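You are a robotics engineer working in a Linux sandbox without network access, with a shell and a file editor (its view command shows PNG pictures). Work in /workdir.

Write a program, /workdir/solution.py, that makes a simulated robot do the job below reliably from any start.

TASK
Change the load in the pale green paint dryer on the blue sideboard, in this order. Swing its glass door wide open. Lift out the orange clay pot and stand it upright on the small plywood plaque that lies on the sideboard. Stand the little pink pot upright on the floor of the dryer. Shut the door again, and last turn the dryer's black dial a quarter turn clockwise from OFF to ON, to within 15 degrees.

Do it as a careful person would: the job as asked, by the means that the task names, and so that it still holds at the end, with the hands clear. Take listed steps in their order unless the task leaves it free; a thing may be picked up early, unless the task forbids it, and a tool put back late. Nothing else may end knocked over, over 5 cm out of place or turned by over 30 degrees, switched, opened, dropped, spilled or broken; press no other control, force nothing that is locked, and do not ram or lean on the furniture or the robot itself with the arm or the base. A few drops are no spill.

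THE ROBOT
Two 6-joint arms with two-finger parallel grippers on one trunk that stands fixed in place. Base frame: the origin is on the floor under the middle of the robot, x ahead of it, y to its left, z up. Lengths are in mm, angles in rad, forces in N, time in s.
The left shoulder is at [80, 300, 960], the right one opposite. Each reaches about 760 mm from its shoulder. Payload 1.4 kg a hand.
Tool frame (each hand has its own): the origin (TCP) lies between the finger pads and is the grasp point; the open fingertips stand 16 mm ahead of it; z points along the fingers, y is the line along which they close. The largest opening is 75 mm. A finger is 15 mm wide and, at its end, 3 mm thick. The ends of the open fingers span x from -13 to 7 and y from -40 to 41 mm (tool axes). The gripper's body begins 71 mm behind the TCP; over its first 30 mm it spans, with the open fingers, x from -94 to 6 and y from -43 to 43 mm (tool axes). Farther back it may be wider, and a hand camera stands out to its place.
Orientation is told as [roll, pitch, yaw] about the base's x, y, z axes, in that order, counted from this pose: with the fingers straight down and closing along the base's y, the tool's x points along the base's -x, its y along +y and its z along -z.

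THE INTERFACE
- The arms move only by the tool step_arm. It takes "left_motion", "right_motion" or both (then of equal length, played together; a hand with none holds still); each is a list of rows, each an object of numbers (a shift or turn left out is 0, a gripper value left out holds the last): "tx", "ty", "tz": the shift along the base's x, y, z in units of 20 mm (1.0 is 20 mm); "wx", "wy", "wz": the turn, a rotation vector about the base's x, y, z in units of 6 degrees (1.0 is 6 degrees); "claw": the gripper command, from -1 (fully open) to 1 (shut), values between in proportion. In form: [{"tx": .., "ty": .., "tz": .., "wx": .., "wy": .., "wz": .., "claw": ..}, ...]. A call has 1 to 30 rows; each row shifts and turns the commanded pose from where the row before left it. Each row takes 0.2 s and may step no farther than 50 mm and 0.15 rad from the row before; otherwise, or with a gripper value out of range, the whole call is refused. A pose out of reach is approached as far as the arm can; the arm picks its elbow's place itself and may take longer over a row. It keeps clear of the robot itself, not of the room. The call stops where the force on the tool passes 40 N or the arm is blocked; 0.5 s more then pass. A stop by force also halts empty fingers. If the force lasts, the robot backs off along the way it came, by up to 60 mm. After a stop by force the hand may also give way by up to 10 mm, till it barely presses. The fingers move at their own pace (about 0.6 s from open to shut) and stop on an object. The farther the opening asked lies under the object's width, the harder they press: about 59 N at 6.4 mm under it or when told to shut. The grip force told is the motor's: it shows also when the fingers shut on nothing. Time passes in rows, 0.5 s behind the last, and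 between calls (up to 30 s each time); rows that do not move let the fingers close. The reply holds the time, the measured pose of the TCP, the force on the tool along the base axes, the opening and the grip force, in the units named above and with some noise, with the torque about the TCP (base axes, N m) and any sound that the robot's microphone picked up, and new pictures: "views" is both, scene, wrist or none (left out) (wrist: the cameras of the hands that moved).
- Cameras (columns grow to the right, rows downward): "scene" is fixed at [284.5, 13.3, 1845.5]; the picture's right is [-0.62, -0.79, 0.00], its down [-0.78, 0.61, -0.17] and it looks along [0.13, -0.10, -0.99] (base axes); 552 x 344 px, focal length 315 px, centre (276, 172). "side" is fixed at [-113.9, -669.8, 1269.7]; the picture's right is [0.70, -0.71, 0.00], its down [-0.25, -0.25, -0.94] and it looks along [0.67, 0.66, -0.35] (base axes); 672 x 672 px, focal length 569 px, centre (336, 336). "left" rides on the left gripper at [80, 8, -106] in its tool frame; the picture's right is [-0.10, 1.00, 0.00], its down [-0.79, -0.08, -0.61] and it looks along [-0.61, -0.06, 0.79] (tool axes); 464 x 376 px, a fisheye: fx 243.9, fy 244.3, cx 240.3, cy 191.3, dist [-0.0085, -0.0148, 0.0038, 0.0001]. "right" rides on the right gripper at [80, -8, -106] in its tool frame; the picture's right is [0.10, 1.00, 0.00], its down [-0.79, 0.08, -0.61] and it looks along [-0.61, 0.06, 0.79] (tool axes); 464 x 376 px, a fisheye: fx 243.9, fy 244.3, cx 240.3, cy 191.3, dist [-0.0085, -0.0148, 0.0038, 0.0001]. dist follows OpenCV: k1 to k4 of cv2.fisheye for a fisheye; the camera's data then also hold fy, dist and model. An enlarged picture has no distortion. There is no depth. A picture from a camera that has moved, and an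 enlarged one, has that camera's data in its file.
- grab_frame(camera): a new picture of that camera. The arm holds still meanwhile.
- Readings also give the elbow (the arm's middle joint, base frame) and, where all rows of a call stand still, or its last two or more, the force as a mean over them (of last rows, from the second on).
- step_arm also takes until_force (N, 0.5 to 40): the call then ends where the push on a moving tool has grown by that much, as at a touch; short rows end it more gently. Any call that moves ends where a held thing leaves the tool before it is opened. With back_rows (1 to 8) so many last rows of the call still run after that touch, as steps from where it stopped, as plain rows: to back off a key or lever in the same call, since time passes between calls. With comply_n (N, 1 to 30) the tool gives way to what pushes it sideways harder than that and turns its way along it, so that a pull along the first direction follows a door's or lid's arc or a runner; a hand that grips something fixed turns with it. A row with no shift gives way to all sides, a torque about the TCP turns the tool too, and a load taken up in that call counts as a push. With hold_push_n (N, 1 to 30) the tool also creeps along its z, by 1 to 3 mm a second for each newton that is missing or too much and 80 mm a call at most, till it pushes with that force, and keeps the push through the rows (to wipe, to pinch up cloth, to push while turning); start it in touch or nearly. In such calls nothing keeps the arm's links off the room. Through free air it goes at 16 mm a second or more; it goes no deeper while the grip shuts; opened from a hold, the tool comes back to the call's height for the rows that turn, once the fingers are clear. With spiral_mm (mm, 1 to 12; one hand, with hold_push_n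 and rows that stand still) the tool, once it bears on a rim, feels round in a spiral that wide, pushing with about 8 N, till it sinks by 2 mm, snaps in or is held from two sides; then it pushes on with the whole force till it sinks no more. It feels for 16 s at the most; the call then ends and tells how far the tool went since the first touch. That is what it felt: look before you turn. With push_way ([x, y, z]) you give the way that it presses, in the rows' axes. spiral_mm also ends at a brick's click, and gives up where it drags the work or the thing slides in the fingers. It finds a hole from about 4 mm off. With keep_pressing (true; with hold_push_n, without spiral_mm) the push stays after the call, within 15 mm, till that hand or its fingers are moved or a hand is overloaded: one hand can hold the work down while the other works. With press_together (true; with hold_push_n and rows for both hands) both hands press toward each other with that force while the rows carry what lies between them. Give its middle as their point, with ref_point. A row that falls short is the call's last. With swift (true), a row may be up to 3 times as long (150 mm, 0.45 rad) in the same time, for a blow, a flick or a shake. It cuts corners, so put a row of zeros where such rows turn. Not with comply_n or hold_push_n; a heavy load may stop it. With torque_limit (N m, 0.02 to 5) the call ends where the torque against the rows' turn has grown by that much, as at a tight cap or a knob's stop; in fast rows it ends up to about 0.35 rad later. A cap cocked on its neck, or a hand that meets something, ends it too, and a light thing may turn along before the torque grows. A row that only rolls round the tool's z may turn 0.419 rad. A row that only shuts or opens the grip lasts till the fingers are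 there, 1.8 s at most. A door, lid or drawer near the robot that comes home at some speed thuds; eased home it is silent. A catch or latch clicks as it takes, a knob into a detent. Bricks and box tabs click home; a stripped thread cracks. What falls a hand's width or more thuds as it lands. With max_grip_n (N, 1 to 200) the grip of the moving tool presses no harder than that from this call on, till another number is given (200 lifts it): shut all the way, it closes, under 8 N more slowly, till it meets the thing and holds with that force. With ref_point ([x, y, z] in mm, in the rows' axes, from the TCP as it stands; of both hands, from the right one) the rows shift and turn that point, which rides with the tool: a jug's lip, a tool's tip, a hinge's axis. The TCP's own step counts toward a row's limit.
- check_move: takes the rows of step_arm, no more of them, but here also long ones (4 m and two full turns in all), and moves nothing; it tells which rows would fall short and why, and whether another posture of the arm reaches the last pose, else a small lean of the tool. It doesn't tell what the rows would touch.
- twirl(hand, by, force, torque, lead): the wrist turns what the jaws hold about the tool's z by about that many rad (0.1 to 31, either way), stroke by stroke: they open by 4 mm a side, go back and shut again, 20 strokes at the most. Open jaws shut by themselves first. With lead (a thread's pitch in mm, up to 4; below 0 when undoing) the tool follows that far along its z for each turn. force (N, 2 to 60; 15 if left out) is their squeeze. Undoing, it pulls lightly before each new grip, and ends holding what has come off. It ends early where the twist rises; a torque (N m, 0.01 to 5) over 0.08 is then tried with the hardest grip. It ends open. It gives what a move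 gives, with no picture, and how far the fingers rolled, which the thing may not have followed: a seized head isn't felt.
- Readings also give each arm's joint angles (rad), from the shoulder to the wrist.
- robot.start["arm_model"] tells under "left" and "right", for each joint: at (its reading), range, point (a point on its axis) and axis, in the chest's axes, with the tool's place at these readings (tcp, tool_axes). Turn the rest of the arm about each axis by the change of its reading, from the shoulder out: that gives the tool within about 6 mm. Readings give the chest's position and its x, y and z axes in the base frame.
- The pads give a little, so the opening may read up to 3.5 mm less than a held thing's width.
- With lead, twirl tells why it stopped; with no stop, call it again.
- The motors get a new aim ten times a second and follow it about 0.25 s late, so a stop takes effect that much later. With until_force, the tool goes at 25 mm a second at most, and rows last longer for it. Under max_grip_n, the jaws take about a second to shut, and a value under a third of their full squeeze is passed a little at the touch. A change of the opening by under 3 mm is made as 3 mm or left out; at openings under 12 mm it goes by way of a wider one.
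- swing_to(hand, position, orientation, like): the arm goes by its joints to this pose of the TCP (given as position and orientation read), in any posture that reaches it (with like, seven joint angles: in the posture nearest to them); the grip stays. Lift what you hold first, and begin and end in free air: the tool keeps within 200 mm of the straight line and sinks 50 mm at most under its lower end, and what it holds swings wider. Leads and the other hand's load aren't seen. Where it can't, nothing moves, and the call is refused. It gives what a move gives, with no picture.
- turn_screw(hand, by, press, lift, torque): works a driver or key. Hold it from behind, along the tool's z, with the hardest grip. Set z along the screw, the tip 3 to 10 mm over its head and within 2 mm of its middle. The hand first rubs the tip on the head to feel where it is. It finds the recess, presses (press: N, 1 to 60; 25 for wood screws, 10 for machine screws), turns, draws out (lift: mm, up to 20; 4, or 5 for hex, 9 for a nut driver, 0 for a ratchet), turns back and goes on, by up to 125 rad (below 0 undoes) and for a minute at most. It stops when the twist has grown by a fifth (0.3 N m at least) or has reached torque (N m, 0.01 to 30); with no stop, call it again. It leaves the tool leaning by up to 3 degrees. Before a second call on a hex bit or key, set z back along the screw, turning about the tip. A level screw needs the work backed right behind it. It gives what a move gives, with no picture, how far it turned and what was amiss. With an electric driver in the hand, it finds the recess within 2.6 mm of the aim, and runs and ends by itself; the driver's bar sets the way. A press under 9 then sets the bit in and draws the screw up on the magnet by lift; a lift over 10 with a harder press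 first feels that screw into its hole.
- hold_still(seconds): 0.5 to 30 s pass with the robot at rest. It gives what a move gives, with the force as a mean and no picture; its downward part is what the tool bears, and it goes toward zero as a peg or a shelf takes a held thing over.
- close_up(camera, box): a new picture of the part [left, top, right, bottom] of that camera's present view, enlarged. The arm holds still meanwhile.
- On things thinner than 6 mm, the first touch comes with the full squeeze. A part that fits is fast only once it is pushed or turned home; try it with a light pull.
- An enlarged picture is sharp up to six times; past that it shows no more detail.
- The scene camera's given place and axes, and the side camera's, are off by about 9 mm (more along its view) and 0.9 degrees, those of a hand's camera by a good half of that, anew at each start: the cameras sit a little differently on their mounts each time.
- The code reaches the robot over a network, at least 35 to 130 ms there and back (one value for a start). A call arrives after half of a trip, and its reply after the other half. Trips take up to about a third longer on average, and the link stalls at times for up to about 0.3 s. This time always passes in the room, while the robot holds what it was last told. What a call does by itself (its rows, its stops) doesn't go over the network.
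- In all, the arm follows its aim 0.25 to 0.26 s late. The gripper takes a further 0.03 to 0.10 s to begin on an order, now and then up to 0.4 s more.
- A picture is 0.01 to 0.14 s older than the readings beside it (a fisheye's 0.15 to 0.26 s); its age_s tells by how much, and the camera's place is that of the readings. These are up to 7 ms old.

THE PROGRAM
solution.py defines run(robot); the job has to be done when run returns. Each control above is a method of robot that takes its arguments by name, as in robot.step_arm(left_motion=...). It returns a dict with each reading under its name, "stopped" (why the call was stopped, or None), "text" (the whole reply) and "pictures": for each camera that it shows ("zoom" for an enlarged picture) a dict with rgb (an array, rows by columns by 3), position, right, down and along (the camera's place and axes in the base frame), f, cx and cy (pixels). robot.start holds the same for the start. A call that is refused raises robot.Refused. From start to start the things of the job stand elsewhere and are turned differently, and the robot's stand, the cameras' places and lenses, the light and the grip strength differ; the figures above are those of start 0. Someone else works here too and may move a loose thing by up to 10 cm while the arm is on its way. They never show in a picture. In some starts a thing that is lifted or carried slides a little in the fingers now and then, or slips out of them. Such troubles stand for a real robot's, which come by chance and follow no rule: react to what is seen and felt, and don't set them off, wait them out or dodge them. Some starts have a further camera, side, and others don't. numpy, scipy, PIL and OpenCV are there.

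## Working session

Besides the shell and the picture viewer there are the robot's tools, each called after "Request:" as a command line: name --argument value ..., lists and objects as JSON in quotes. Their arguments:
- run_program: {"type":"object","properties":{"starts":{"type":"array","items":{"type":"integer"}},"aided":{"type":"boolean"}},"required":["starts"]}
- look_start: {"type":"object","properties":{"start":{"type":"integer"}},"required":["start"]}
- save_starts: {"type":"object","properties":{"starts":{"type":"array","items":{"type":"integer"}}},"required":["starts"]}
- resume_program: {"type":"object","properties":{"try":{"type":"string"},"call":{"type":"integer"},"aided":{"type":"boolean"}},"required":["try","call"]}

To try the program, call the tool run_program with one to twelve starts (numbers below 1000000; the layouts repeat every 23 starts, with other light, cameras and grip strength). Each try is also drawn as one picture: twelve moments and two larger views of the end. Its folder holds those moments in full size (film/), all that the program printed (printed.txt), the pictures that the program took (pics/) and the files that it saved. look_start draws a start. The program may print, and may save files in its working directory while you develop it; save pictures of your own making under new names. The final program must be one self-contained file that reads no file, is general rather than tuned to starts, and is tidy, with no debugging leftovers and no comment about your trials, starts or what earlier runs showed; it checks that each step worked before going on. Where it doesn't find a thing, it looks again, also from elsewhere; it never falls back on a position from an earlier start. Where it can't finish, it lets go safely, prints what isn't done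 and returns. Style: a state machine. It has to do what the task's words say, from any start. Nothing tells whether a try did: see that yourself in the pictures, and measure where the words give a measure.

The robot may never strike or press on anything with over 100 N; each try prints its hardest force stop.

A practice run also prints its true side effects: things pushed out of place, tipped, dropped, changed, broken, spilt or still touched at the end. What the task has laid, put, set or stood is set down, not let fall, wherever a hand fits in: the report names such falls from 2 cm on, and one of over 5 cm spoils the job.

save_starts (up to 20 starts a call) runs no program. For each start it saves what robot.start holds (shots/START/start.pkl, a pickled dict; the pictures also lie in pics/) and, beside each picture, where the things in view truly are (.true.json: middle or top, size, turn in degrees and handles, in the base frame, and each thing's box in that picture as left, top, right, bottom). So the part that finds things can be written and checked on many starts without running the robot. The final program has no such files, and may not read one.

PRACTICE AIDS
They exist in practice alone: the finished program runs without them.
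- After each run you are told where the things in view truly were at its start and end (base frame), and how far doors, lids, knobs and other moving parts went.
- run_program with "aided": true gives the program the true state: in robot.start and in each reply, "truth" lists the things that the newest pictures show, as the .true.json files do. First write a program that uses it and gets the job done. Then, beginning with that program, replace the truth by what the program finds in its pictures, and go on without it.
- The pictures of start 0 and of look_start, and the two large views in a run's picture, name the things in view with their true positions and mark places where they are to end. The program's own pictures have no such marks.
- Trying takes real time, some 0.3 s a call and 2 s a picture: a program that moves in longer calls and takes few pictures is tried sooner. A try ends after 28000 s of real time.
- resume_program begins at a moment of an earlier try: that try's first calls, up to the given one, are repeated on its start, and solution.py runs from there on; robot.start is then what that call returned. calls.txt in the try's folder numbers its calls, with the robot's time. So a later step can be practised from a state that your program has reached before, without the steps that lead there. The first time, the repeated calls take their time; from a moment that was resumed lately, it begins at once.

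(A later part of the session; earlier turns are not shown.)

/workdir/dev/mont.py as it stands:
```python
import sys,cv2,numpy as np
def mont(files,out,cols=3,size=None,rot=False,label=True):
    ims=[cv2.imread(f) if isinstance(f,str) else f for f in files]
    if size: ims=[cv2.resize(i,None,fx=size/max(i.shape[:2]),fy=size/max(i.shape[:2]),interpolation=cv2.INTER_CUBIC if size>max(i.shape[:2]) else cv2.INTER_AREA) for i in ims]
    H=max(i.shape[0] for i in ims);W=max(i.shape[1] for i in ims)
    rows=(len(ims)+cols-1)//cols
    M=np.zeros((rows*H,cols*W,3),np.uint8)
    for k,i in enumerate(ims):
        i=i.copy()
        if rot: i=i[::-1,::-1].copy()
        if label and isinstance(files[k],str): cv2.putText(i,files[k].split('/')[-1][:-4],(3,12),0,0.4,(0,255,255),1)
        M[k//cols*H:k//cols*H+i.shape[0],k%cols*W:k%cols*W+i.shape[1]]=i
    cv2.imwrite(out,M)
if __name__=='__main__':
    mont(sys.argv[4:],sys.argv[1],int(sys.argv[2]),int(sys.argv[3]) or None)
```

View /workdir/runs/033_start128/film.png

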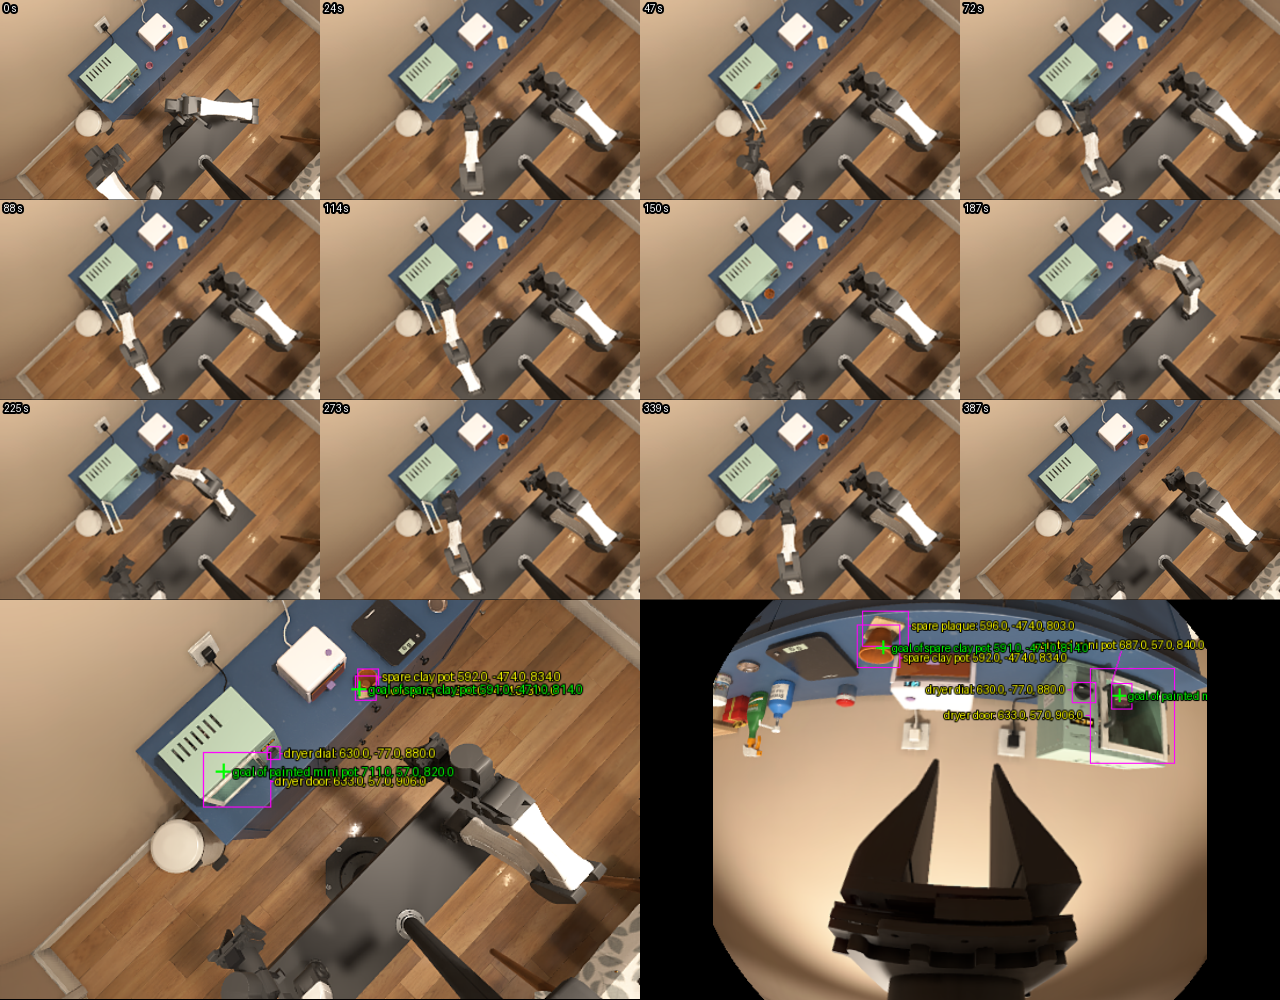

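```bash
cd /workdir; cat dev/t49.py; python dev/t49.py 033_start128 27 32 35 39 42 44 59 62 64 70 73 75
```

```text
import sys,cv2,numpy as np,glob
from mont import mont
run=sys.argv[1]; ims=[]
for k in sys.argv[2].split(','):
    f=glob.glob(f'../runs/{run}/pics/{int(k):03d}_*.png')[0]; im=cv2.imread(f)[::-1,::-1]; im=(255*(im/255)**.7).astype(np.uint8)
    im=cv2.resize(im,None,fx=.7,fy=.7,interpolation=cv2.INTER_AREA); cv2.putText(im,f.split('/')[-1],(3,14),0,.45,(0,255,255),1); ims.append(im)
mont(ims,'v.png',4)Traceback (most recent call last):
  File "/workdir/dev/t49.py", line 5, in <module>
    f=glob.glob(f'../runs/{run}/pics/{int(k):03d}_*.png')[0]; im=cv2.imread(f)[::-1,::-1]; im=(255*(im/255)**.7).astype(np.uint8)
      ~~~~~~~~~~~~~~~~~~~~~~~~~~~~~~~~~~~~~~~~~~~~~~~~~~~^^^
IndexError: list index out of range
```

```bash
cd /workdir/dev; python t49.py 033_start128 27,32,35,39,42,44,59,62,64,70,73,75
```

```text
(no output)
```

View /workdir/dev/v.png

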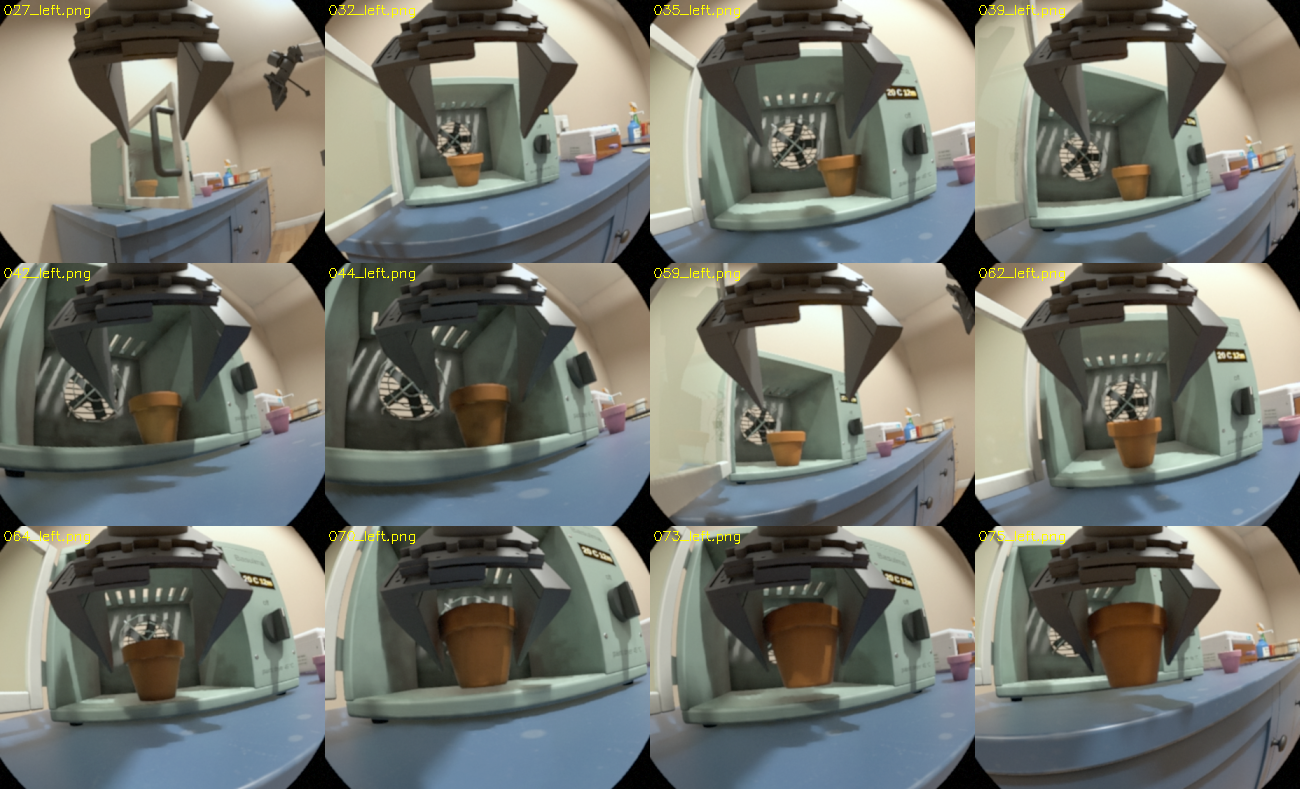

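Request:
run_program --starts '[136,137,138,139,140,141,142,143,144,145,146,147]'

```text
start 136: the program ran to its end; ended at 297 s after 123 calls; force stops 0; side effects: none; picture: runs/034_start136/film.png
truly, at the start (base frame, mm): dryer door middle [632.0, 54.0, 906.0], turned to 0.0 degrees (shut 0.0, open 110.0); spare clay pot middle [690.0, 50.0, 848.0], turned 90.0 degrees; spare plaque middle [605.0, -451.0, 803.0], turned -38.0 degrees; painted mini pot middle [562.0, -118.0, 820.0], turned -20.0 degrees; paint dryer top [710.0, 55.0, 820.0], turned 90.0 degrees; dryer dial middle [631.0, -80.0, 880.0], turned to 0.0 degrees (shut 0.0, open 90.0)
truly, at the end (base frame, mm): dryer door middle [632.0, 54.0, 906.0], turned to 0.0 degrees (shut 0.0, open 110.0); spare clay pot middle [600.0, -450.0, 834.0], turned 27.0 degrees; spare plaque middle [605.0, -451.0, 803.0], turned -38.0 degrees; painted mini pot middle [679.0, 54.0, 840.0], turned 14.0 degrees; paint dryer top [710.0, 55.0, 820.0], turned 90.0 degrees; dryer dial middle [631.0, -80.0, 880.0], turned to 90.0 degrees (shut 0.0, open 90.0)
truly, parts that move: dryer door turns from 0 (shut) to 110 (open) degrees: 0 at the start, 0 to 104.8 on the way, 0 at the end; dryer dial turns from 0 (shut) to 90 (open) degrees: 0 at the start, 0 to 90 on the way, 90 at the end; lamp start key slides from 0 (shut) to 3 (open) mm: -0 at the start, -0 to -0 on the way, -0 at the end; lamp tray slides from 0 (shut) to 115 (open) mm: 0 at the start, 0 to 0 on the way, 0 at the end; dryer fan turns from 0 (shut) to 360 (open) degrees: 0 at the start, 0 to 36886.5 on the way, 36886.5 at the end; left sideboard door turns from 0 (shut) to 108 (open) degrees: 0 at the start, 0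 to 0 on the way, 0 at the end; top sideboard drawer slides from 0 (shut) to 348 (open) mm: 0 at the start, 0 to 0 on the way, 0 at the end; dial turns from 0 (shut) to 355 (open) degrees: 0 at the start, 0 to 0 on the way, 0 at the end
The job is done.

start 137: the program ran to its end; ended at 294 s after 129 calls; force stops 0; side effects: none; picture: runs/034_start137/film.png
truly, at the start (base frame, mm): dryer door middle [632.0, 4.0, 906.0], turned to 0.0 degrees (shut 0.0, open 110.0); spare clay pot middle [690.0, 0.0, 848.0], turned 90.0 degrees; spare plaque middle [579.0, -425.0, 803.0], turned 43.0 degrees; painted mini pot middle [684.0, -268.0, 820.0], turned 77.0 degrees; paint dryer top [710.0, 5.0, 820.0], turned 90.0 degrees; dryer dial middle [631.0, -130.0, 880.0], turned to 0.0 degrees (shut 0.0, open 90.0)
truly, at the end (base frame, mm): dryer door middle [632.0, 4.0, 906.0], turned to 0.0 degrees (shut 0.0, open 110.0); spare clay pot middle [574.0, -426.0, 834.0], turned 71.0 degrees; spare plaque middle [579.0, -425.0, 803.0], turned 43.0 degrees; painted mini pot middle [677.0, 6.0, 840.0], turned 128.0 degrees; paint dryer top [710.0, 5.0, 820.0], turned 90.0 degrees; dryer dial middle [631.0, -130.0, 880.0], turned to 90.0 degrees (shut 0.0, open 90.0)
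truly, parts that move: dryer door turns from 0 (shut) to 110 (open) degrees: 0 at the start, 0 to 104.6 on the way, 0 at the end; dryer dial turns from 0 (shut) to 90 (open) degrees: 0 at the start, 0 to 90 on the way, 90 at the end; lamp start key slides from 0 (shut) to 3 (open) mm: -0 at the start, -0 to -0 on the way, -0 at the end; lamp tray slides from 0 (shut) to 115 (open) mm: 0 at the start, 0 to 0 on the way, 0 at the end; dryer fan turns from 0 (shut) to 360 (open) degrees: 0 at the start, 0 to 34937 on the way, 34937 at the end; left sideboard door turns from 0 (shut) to 108 (open) degrees: 0 at the start, 0 to 0 on the way, 0 at the end; top sideboard drawer slides from 0 (shut) to 348 (open) mm: 0 at the start, 0 to 0 on the way, 0 at the end; kitchen scale tare button slides from 0 (shut) to 2 (open) mm: -0 at the start, -0 to -0 on the way, -0 at the end
The job is done.

start 138: the program ran to its end; ended at 247 s after 106 calls; force stops 0; side effects: none; picture: runs/034_start138/film.png
truly, at the start (base frame, mm): dryer door middle [632.0, 4.0, 906.0], turned to 0.0 degrees (shut 0.0, open 110.0); spare clay pot middle [690.0, 0.0, 848.0], turned 90.0 degrees; spare plaque middle [584.0, -412.0, 803.0], turned -54.0 degrees; painted mini pot middle [608.0, -244.0, 820.0], turned 17.0 degrees; paint dryer top [710.0, 5.0, 820.0], turned 90.0 degrees; dryer dial middle [631.0, -130.0, 880.0], turned to 0.0 degrees (shut 0.0, open 90.0)
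truly, at the end (base frame, mm): dryer door middle [632.0, 4.0, 906.0], turned to 0.0 degrees (shut 0.0, open 110.0); spare clay pot middle [583.0, -412.0, 834.0], turned 77.0 degrees; spare plaque middle [584.0, -412.0, 803.0], turned -54.0 degrees; painted mini pot middle [687.0, 5.0, 840.0], turned 13.0 degrees; paint dryer top [710.0, 5.0, 820.0], turned 90.0 degrees; dryer dial middle [631.0, -130.0, 880.0], turned to 90.0 degrees (shut 0.0, open 90.0)
truly, parts that move: dryer door turns from 0 (shut) to 110 (open) degrees: 0 at the start, 0 to 105.1 on the way, 0 at the end; dryer dial turns from 0 (shut) to 90 (open) degrees: 0 at the start, 0 to 90 on the way, 90 at the end; lamp start key slides from 0 (shut) to 3 (open) mm: -0 at the start, -0 to -0 on the way, -0 at the end; lamp tray slides from 0 (shut) to 115 (open) mm: 0 at the start, 0 to 0 on the way, 0 at the end; dryer fan turns from 0 (shut) to 360 (open) degrees: 0 at the start, 0 to 40275.8 on the way, 40275.8 at the end; left sideboard door turns from 0 (shut) to 108 (open) degrees: 0 at the start, 0 to 0 on the way, 0 at the end; top sideboard drawer slides from 0 (shut) to 348 (open) mm: 0 at the start, 0 to 0 on the way, 0 at the end; kitchen scale tare button slides from 0 (shut) to 2 (open) mm: -0 at the start, -0 to -0 on the way, -0 at the end
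The job is done.

start 139: the program ran to its end; ended at 255 s after 110 calls; force stops 0; side effects: none; picture: runs/034_start139/film.png
truly, at the start (base frame, mm): dryer door middle [582.0, 104.0, 906.0], turned to 0.0 degrees (shut 0.0, open 110.0); spare clay pot middle [640.0, 100.0, 848.0], turned 90.0 degrees; spare plaque middle [549.0, -364.0, 803.0], turned 60.0 degrees; painted mini pot middle [583.0, -175.0, 820.0], turned -158.0 degrees; dryer dial middle [581.0, -30.0, 880.0], turned to 0.0 degrees (shut 0.0, open 90.0)
truly, at the end (base frame, mm): dryer door middle [582.0, 103.0, 906.0], turned to 0.0 degrees (shut 0.0, open 110.0); spare clay pot middle [549.0, -366.0, 834.0], turned 72.0 degrees; spare plaque middle [549.0, -364.0, 803.0], turned 61.0 degrees; painted mini pot middle [630.0, 104.0, 840.0], turned -156.0 degrees; paint dryer top [660.0, 105.0, 820.0], turned 90.0 degrees; dryer dial middle [581.0, -30.0, 880.0], turned to 90.0 degrees (shut 0.0, open 90.0); lamp start key middle [680.0, -380.0, 902.0], slid to -0.0 (shut 0.0, open 3.0)
truly, parts that move: dryer door turns from 0 (shut) to 110 (open) degrees: 0 at the start, 0 to 104.6 on the way, 0 at the end; dryer dial turns from 0 (shut) to 90 (open) degrees: 0 at the start, 0 to 90 on the way, 90 at the end; lamp start key slides from 0 (shut) to 3 (open) mm: -0 at the start, -0 to -0 on the way, -0 at the end; lamp tray slides from 0 (shut) to 115 (open) mm: 0 at the start, 0 to 0 on the way, 0 at the end; dryer fan turns from 0 (shut) to 360 (open) degrees: 0 at the start, 0 to 35057 on the way, 35057 at the end; left sideboard door turns from 0 (shut) to 108 (open) degrees: 0 at the start, 0 to 0 on the way, 0 at the end; top sideboard drawer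 slides from 0 (shut) to 348 (open) mm: 0 at the start, 0 to 0 on the way, 0 at the end; kitchen scale tare button slides from 0 (shut) to 2 (open) mm: -0 at the start, -0 to -0 on the way, -0 at the end
The job is done.

start 140: the program ran to its end; ended at 320 s after 140 calls; force stops 0; side effects: none; picture: runs/034_start140/film.png
truly, at the start (base frame, mm): dryer door middle [632.0, 104.0, 906.0], turned to 0.0 degrees (shut 0.0, open 110.0); spare clay pot middle [690.0, 100.0, 848.0], turned 90.0 degrees; spare plaque middle [592.0, -402.0, 803.0], turned 117.0 degrees; painted mini pot middle [715.0, -142.0, 820.0], turned -127.0 degrees; paint dryer top [710.0, 105.0, 820.0], turned 90.0 degrees; dryer dial middle [631.0, -30.0, 880.0], turned to 0.0 degrees (shut 0.0, open 90.0)
truly, at the end (base frame, mm): dryer door middle [632.0, 103.0, 906.0], turned to 0.0 degrees (shut 0.0, open 110.0); spare clay pot middle [591.0, -402.0, 834.0], turned 27.0 degrees; spare plaque middle [592.0, -402.0, 803.0], turned 117.0 degrees; painted mini pot middle [679.0, 108.0, 840.0], turned -94.0 degrees; paint dryer top [710.0, 105.0, 820.0], turned 90.0 degrees; dryer dial middle [631.0, -30.0, 880.0], turned to 90.0 degrees (shut 0.0, open 90.0)
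truly, parts that move: dryer door turns from 0 (shut) to 110 (open) degrees: 0 at the start, 0 to 104.7 on the way, 0 at the end; dryer dial turns from 0 (shut) to 90 (open) degrees: 0 at the start, 0 to 90 on the way, 90 at the end; lamp start key slides from 0 (shut) to 3 (open) mm: -0 at the start, -0 to -0 on the way, -0 at the end; lamp tray slides from 0 (shut) to 115 (open) mm: 0 at the start, 0 to 0 on the way, 0 at the end; dryer fan turns from 0 (shut) to 360 (open) degrees: 0 at the start, 0 to 34877 on the way, 34877 at the end; left sideboard door turns from 0 (shut) to 108 (open) degrees: 0 at the start, 0 to 0 on the way, 0 at the end; top sideboard drawer slides from 0 (shut) to 348 (open) mm: 0 at the start, 0 to 0 on the way, 0 at the end; kitchen scale tare button slides from 0 (shut) to 2 (open) mm: -0 at the start, -0 to -0 on the way, -0 at the end
The job is done.

start 141: the program ran to its end; ended at 267 s after 117 calls; force stops 0; side effects: none; picture: runs/034_start141/film.png
truly, at the start (base frame, mm): dryer door middle [632.0, 4.0, 906.0], turned to 0.0 degrees (shut 0.0, open 110.0); spare clay pot middle [690.0, 0.0, 848.0], turned 90.0 degrees; spare plaque middle [584.0, -488.0, 803.0], turned 13.0 degrees; painted mini pot middle [628.0, -282.0, 820.0], turned 143.0 degrees; paint dryer top [710.0, 5.0, 820.0], turned 90.0 degrees; dryer dial middle [631.0, -130.0, 880.0], turned to 0.0 degrees (shut 0.0, open 90.0)
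truly, at the end (base frame, mm): dryer door middle [633.0, 4.0, 906.0], turned to 0.0 degrees (shut 0.0, open 110.0); spare clay pot middle [580.0, -490.0, 834.0], turned 60.0 degrees; spare plaque middle [584.0, -488.0, 803.0], turned 13.0 degrees; painted mini pot middle [674.0, -13.0, 840.0], turned 142.0 degrees; dryer dial middle [632.0, -129.0, 880.0], turned to 90.0 degrees (shut 0.0, open 90.0)
truly, parts that move: dryer door turns from 0 (shut) to 110 (open) degrees: 0 at the start, 0 to 104.3 on the way, 0 at the end; dryer dial turns from 0 (shut) to 90 (open) degrees: 0 at the start, 0 to 90 on the way, 90 at the end; lamp start key slides from 0 (shut) to 3 (open) mm: -0 at the start, -0 to -0 on the way, -0 at the end; lamp tray slides from 0 (shut) to 115 (open) mm: 0 at the start, 0 to 0 on the way, 0 at the end; dryer fan turns from 0 (shut) to 360 (open) degrees: 0 at the start, 0 to 35267 on the way, 35267 at the end; left sideboard door turns from 0 (shut) to 108 (open) degrees: 0 at the start, 0 to 0 on the way, 0 at the end; top sideboard drawer slides from 0 (shut) to 348 (open) mm: 0 at the start, 0 to 0 on the way, 0 at the end; kitchen scale tare button slides from 0 (shut) to 2 (open) mm: -0 at the start, -0 to -0 on the way, -0 at the end
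The job is done.

start 142: the program ran to its end; ended at 245 s after 107 calls; force stops 0; side effects: none; picture: runs/034_start142/film.png
truly, at the start (base frame, mm): dryer door middle [632.0, 4.0, 906.0], turned to 0.0 degrees (shut 0.0, open 110.0); spare clay pot middle [690.0, 0.0, 848.0], turned 90.0 degrees; spare plaque middle [617.0, -436.0, 803.0], turned 60.0 degrees; painted mini pot middle [617.0, -229.0, 820.0], turned 70.0 degrees; paint dryer top [710.0, 5.0, 820.0], turned 90.0 degrees; dryer dial middle [631.0, -130.0, 880.0], turned to 0.0 degrees (shut 0.0, open 90.0)
truly, at the end (base frame, mm): dryer door middle [632.0, 4.0, 906.0], turned to 0.0 degrees (shut 0.0, open 110.0); spare clay pot middle [611.0, -437.0, 834.0], turned 70.0 degrees; spare plaque middle [617.0, -436.0, 803.0], turned 60.0 degrees; painted mini pot middle [682.0, 4.0, 840.0], turned 64.0 degrees; paint dryer top [710.0, 5.0, 820.0], turned 90.0 degrees; dryer dial middle [631.0, -130.0, 880.0], turned to 90.0 degrees (shut 0.0, open 90.0)
truly, parts that move: dryer door turns from 0 (shut) to 110 (open) degrees: 0 at the start, 0 to 104.7 on the way, 0 at the end; dryer dial turns from 0 (shut) to 90 (open) degrees: 0 at the start, 0 to 90 on the way, 90 at the end; lamp start key slides from 0 (shut) to 3 (open) mm: -0 at the start, -0 to -0 on the way, -0 at the end; lamp tray slides from 0 (shut) to 115 (open) mm: 0 at the start, 0 to 0 on the way, 0 at the end; dryer fan turns from 0 (shut) to 360 (open) degrees: 0 at the start, 0 to 35087 on the way, 35087 at the end; left sideboard door turns from 0 (shut) to 108 (open) degrees: 0 at the start, 0 to 0 on the way, 0 at the end; top sideboard drawer slides from 0 (shut) to 348 (open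) mm: 0 at the start, 0 to 0 on the way, 0 at the end; kitchen scale tare button slides from 0 (shut) to 2 (open) mm: -0 at the start, -0 to -0 on the way, -0 at the end
The job is done.

start 143: the program ran to its end; ended at 295 s after 129 calls; force stops 0; side effects: none; picture: runs/034_start143/film.png
truly, at the start (base frame, mm): dryer door middle [632.0, 54.0, 906.0], turned to 0.0 degrees (shut 0.0, open 110.0); spare clay pot middle [690.0, 50.0, 848.0], turned 90.0 degrees; spare plaque middle [608.0, -329.0, 803.0], turned 101.0 degrees; painted mini pot middle [731.0, -181.0, 820.0], turned -154.0 degrees; paint dryer top [710.0, 55.0, 820.0], turned 90.0 degrees; dryer dial middle [631.0, -80.0, 880.0], turned to 0.0 degrees (shut 0.0, open 90.0)
truly, at the end (base frame, mm): dryer door middle [632.0, 54.0, 906.0], turned to 0.0 degrees (shut 0.0, open 110.0); spare clay pot middle [611.0, -332.0, 834.0], turned 76.0 degrees; spare plaque middle [608.0, -329.0, 803.0], turned 101.0 degrees; painted mini pot middle [678.0, 53.0, 840.0], turned -127.0 degrees; paint dryer top [710.0, 55.0, 820.0], turned 90.0 degrees; dryer dial middle [631.0, -80.0, 880.0], turned to 90.0 degrees (shut 0.0, open 90.0)
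truly, parts that move: dryer door turns from 0 (shut) to 110 (open) degrees: 0 at the start, 0 to 105.4 on the way, 0 at the end; dryer dial turns from 0 (shut) to 90 (open) degrees: 0 at the start, 0 to 90 on the way, 90 at the end; lamp start key slides from 0 (shut) to 3 (open) mm: -0 at the start, -0 to -0 on the way, -0 at the end; lamp tray slides from 0 (shut) to 115 (open) mm: 0 at the start, 0 to 0 on the way, 0 at the end; dryer fan turns from 0 (shut) to 360 (open) degrees: 0 at the start, 0 to 35057 on the way, 35057 at the end; left sideboard door turns from 0 (shut) to 108 (open) degrees: 0 at the start, 0 to 0 on the way, 0 at the end; top sideboard drawer slides from 0 (shut) to 348 (open) mm: 0 at the start, 0 to 0 on the way, 0 at the end; kitchen scale tare button slides from 0 (shut) to 2 (open) mm: -0 at the start, -0 to -0 on the way, -0 at the end
The job is done.

start 144: the program ran to its end; ended at 327 s after 144 calls; force stops 0; side effects: none; picture: runs/034_start144/film.png
truly, at the start (base frame, mm): dryer door middle [632.0, 54.0, 906.0], turned to 0.0 degrees (shut 0.0, open 110.0); spare clay pot middle [690.0, 50.0, 848.0], turned 90.0 degrees; spare plaque middle [617.0, -381.0, 803.0], turned -38.0 degrees; painted mini pot middle [675.0, -198.0, 820.0], turned 9.0 degrees; paint dryer top [710.0, 55.0, 820.0], turned 90.0 degrees; dryer dial middle [631.0, -80.0, 880.0], turned to 0.0 degrees (shut 0.0, open 90.0)
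truly, at the end (base frame, mm): dryer door middle [632.0, 54.0, 906.0], turned to 0.0 degrees (shut 0.0, open 110.0); spare clay pot middle [611.0, -379.0, 834.0], turned 26.0 degrees; spare plaque middle [617.0, -381.0, 803.0], turned -38.0 degrees; painted mini pot middle [676.0, 57.0, 840.0], turned 57.0 degrees; dryer dial middle [631.0, -80.0, 880.0], turned to 90.0 degrees (shut 0.0, open 90.0)
truly, parts that move: dryer door turns from 0 (shut) to 110 (open) degrees: 0 at the start, 0 to 105.6 on the way, 0 at the end; dryer dial turns from 0 (shut) to 90 (open) degrees: 0 at the start, 0 to 90 on the way, 90 at the end; lamp start key slides from 0 (shut) to 3 (open) mm: -0 at the start, -0 to -0 on the way, -0 at the end; lamp tray slides from 0 (shut) to 115 (open) mm: 0 at the start, 0 to 0 on the way, 0 at the end; dryer fan turns from 0 (shut) to 360 (open) degrees: 0 at the start, 0 to 35057 on the way, 35057 at the end; left sideboard door turns from 0 (shut) to 108 (open) degrees: 0 at the start, 0 to 0 on the way, 0 at the end; top sideboard drawer slides from 0 (shut) to 348 (open) mm: 0 at the start, 0 to 0 on the way, 0 at the end; dial turns from 0 (shut) to 355 (open) degrees: 0 at the start, 0 to 0 on the way, 0 at the end
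The job is done.

start 145: the program ran to its end; ended at 276 s after 122 calls; force stops 0; side effects: none; picture: runs/034_start145/film.png
truly, at the start (base frame, mm): dryer door middle [632.0, 54.0, 906.0], turned to 0.0 degrees (shut 0.0, open 110.0); spare clay pot middle [690.0, 50.0, 848.0], turned 90.0 degrees; spare plaque middle [574.0, -340.0, 803.0], turned 102.0 degrees; painted mini pot middle [572.0, -230.0, 820.0], turned 29.0 degrees; paint dryer top [710.0, 55.0, 820.0], turned 90.0 degrees; dryer dial middle [631.0, -80.0, 880.0], turned to 0.0 degrees (shut 0.0, open 90.0)
truly, at the end (base frame, mm): dryer door middle [632.0, 54.0, 906.0], turned to 0.0 degrees (shut 0.0, open 110.0); spare clay pot middle [574.0, -344.0, 834.0], turned 70.0 degrees; spare plaque middle [574.0, -340.0, 803.0], turned 102.0 degrees; painted mini pot middle [679.0, 37.0, 840.0], turned 35.0 degrees; paint dryer top [710.0, 55.0, 820.0], turned 90.0 degrees; dryer dial middle [631.0, -80.0, 880.0], turned to 90.0 degrees (shut 0.0, open 90.0)
truly, parts that move: dryer door turns from 0 (shut) to 110 (open) degrees: 0 at the start, 0 to 103.4 on the way, 0 at the end; dryer dial turns from 0 (shut) to 90 (open) degrees: 0 at the start, 0 to 90 on the way, 90 at the end; lamp start key slides from 0 (shut) to 3 (open) mm: -0 at the start, -0 to -0 on the way, -0 at the end; lamp tray slides from 0 (shut) to 115 (open) mm: 0 at the start, 0 to 0 on the way, 0 at the end; dryer fan turns from 0 (shut) to 360 (open) degrees: 0 at the start, 0 to 34727.1 on the way, 34727.1 at the end; left sideboard door turns from 0 (shut) to 108 (open) degrees: 0 at the start, 0 to 0 on the way, 0 at the end; top sideboard drawer slides from 0 (shut)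 to 348 (open) mm: 0 at the start, 0 to 0 on the way, 0 at the end; kitchen scale tare button slides from 0 (shut) to 2 (open) mm: -0 at the start, -0 to -0 on the way, -0 at the end
The job is done.

start 146: the program ran to its end; ended at 370 s after 165 calls; force stops 0; side effects: none; picture: runs/034_start146/film.png
truly, at the start (base frame, mm): dryer door middle [632.0, 54.0, 906.0], turned to 0.0 degrees (shut 0.0, open 110.0); spare clay pot middle [690.0, 50.0, 848.0], turned 90.0 degrees; spare plaque middle [573.0, -440.0, 803.0], turned 9.0 degrees; painted mini pot middle [677.0, -195.0, 820.0], turned 173.0 degrees; paint dryer top [710.0, 55.0, 820.0], turned 90.0 degrees; dryer dial middle [631.0, -80.0, 880.0], turned to 0.0 degrees (shut 0.0, open 90.0)
truly, at the end (base frame, mm): dryer door middle [632.0, 54.0, 906.0], turned to 0.0 degrees (shut 0.0, open 110.0); spare clay pot middle [567.0, -440.0, 834.0], turned 43.0 degrees; spare plaque middle [573.0, -440.0, 803.0], turned 9.0 degrees; painted mini pot middle [676.0, 57.0, 840.0], turned -139.0 degrees; paint dryer top [710.0, 55.0, 820.0], turned 90.0 degrees; dryer dial middle [631.0, -80.0, 880.0], turned to 90.0 degrees (shut 0.0, open 90.0)
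truly, parts that move: dryer door turns from 0 (shut) to 110 (open) degrees: 0 at the start, 0 to 104.5 on the way, 0 at the end; dryer dial turns from 0 (shut) to 90 (open) degrees: 0 at the start, 0 to 90 on the way, 90 at the end; lamp start key slides from 0 (shut) to 3 (open) mm: -0 at the start, -0 to -0 on the way, -0 at the end; lamp tray slides from 0 (shut) to 115 (open) mm: 0 at the start, 0 to 0 on the way, 0 at the end; dryer fan turns from 0 (shut) to 360 (open) degrees: 0 at the start, 0 to 35266.9 on the way, 35266.9 at the end; left sideboard door turns from 0 (shut) to 108 (open) degrees: 0 at the start, 0 to 0 on the way, 0 at the end; top sideboard drawer slides from 0 (shut) to 348 (open) mm: 0 at the start, 0 to 0 on the way, 0 at the end; kitchen scale tare button slides from 0 (shut) to 2 (open) mm: -0 at the start, -0 to -0 on the way, -0 at the end
The job is done.

start 147: the program ran to its end; ended at 253 s after 112 calls; force stops 0; side effects: none; picture: runs/034_start147/film.png
truly, at the start (base frame, mm): dryer door middle [582.0, 104.0, 906.0], turned to 0.0 degrees (shut 0.0, open 110.0); spare clay pot middle [640.0, 100.0, 848.0], turned 90.0 degrees; spare plaque middle [526.0, -357.0, 803.0], turned -159.0 degrees; painted mini pot middle [523.0, -161.0, 820.0], turned 79.0 degrees; paint dryer top [660.0, 105.0, 820.0], turned 90.0 degrees; dryer dial middle [581.0, -30.0, 880.0], turned to 0.0 degrees (shut 0.0, open 90.0); paint dryer middle [675.0, 74.0, 902.0], turned -90.0 degrees
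truly, at the end (base frame, mm): dryer door middle [582.0, 103.0, 906.0], turned to 0.0 degrees (shut 0.0, open 110.0); spare clay pot middle [523.0, -355.0, 834.0], turned 72.0 degrees; spare plaque middle [526.0, -357.0, 803.0], turned -159.0 degrees; painted mini pot middle [632.0, 103.0, 840.0], turned 119.0 degrees; paint dryer top [660.0, 105.0, 820.0], turned 90.0 degrees; dryer dial middle [581.0, -30.0, 880.0], turned to 90.0 degrees (shut 0.0, open 90.0); lamp start key middle [680.0, -380.0, 902.0], slid to -0.0 (shut 0.0, open 3.0); lamp tray middle [677.0, -330.0, 821.0], slid to 0.0 (shut 0.0, open 115.0); UV resin lamp middle [710.0, -330.0, 850.0], turned -90.0 degrees
truly, parts that move: dryer door turns from 0 (shut) to 110 (open) degrees: 0 at the start, 0 to 104.8 on the way, 0 at the end; dryer dial turns from 0 (shut) to 90 (open) degrees: 0 at the start, 0 to 90 on the way, 90 at the end; lamp start key slides from 0 (shut) to 3 (open) mm: -0 at the start, -0 to -0 on the way, -0 at the end; lamp tray slides from 0 (shut) to 115 (open) mm: 0 at the start, 0 to 0 on the way, 0 at the end; dryer fan turns from 0 (shut) to 360 (open) degrees: 0 at the start, 0 to 34637.1 on the way, 34637.1 at the end; left sideboard door turns from 0 (shut) to 108 (open) degrees: 0 at the start, 0 to 0 on the way, 0 at the end; top sideboard drawer slides from 0 (shut) to 348 (open) mm: 0 at the start, 0 to 0 on the way, 0 at the end; kitchen scale tare button slides from 0 (shut) to 2 (open) mm: -0 at the start, -0 to -0 on the way, -0 at the end
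The job is done.
```

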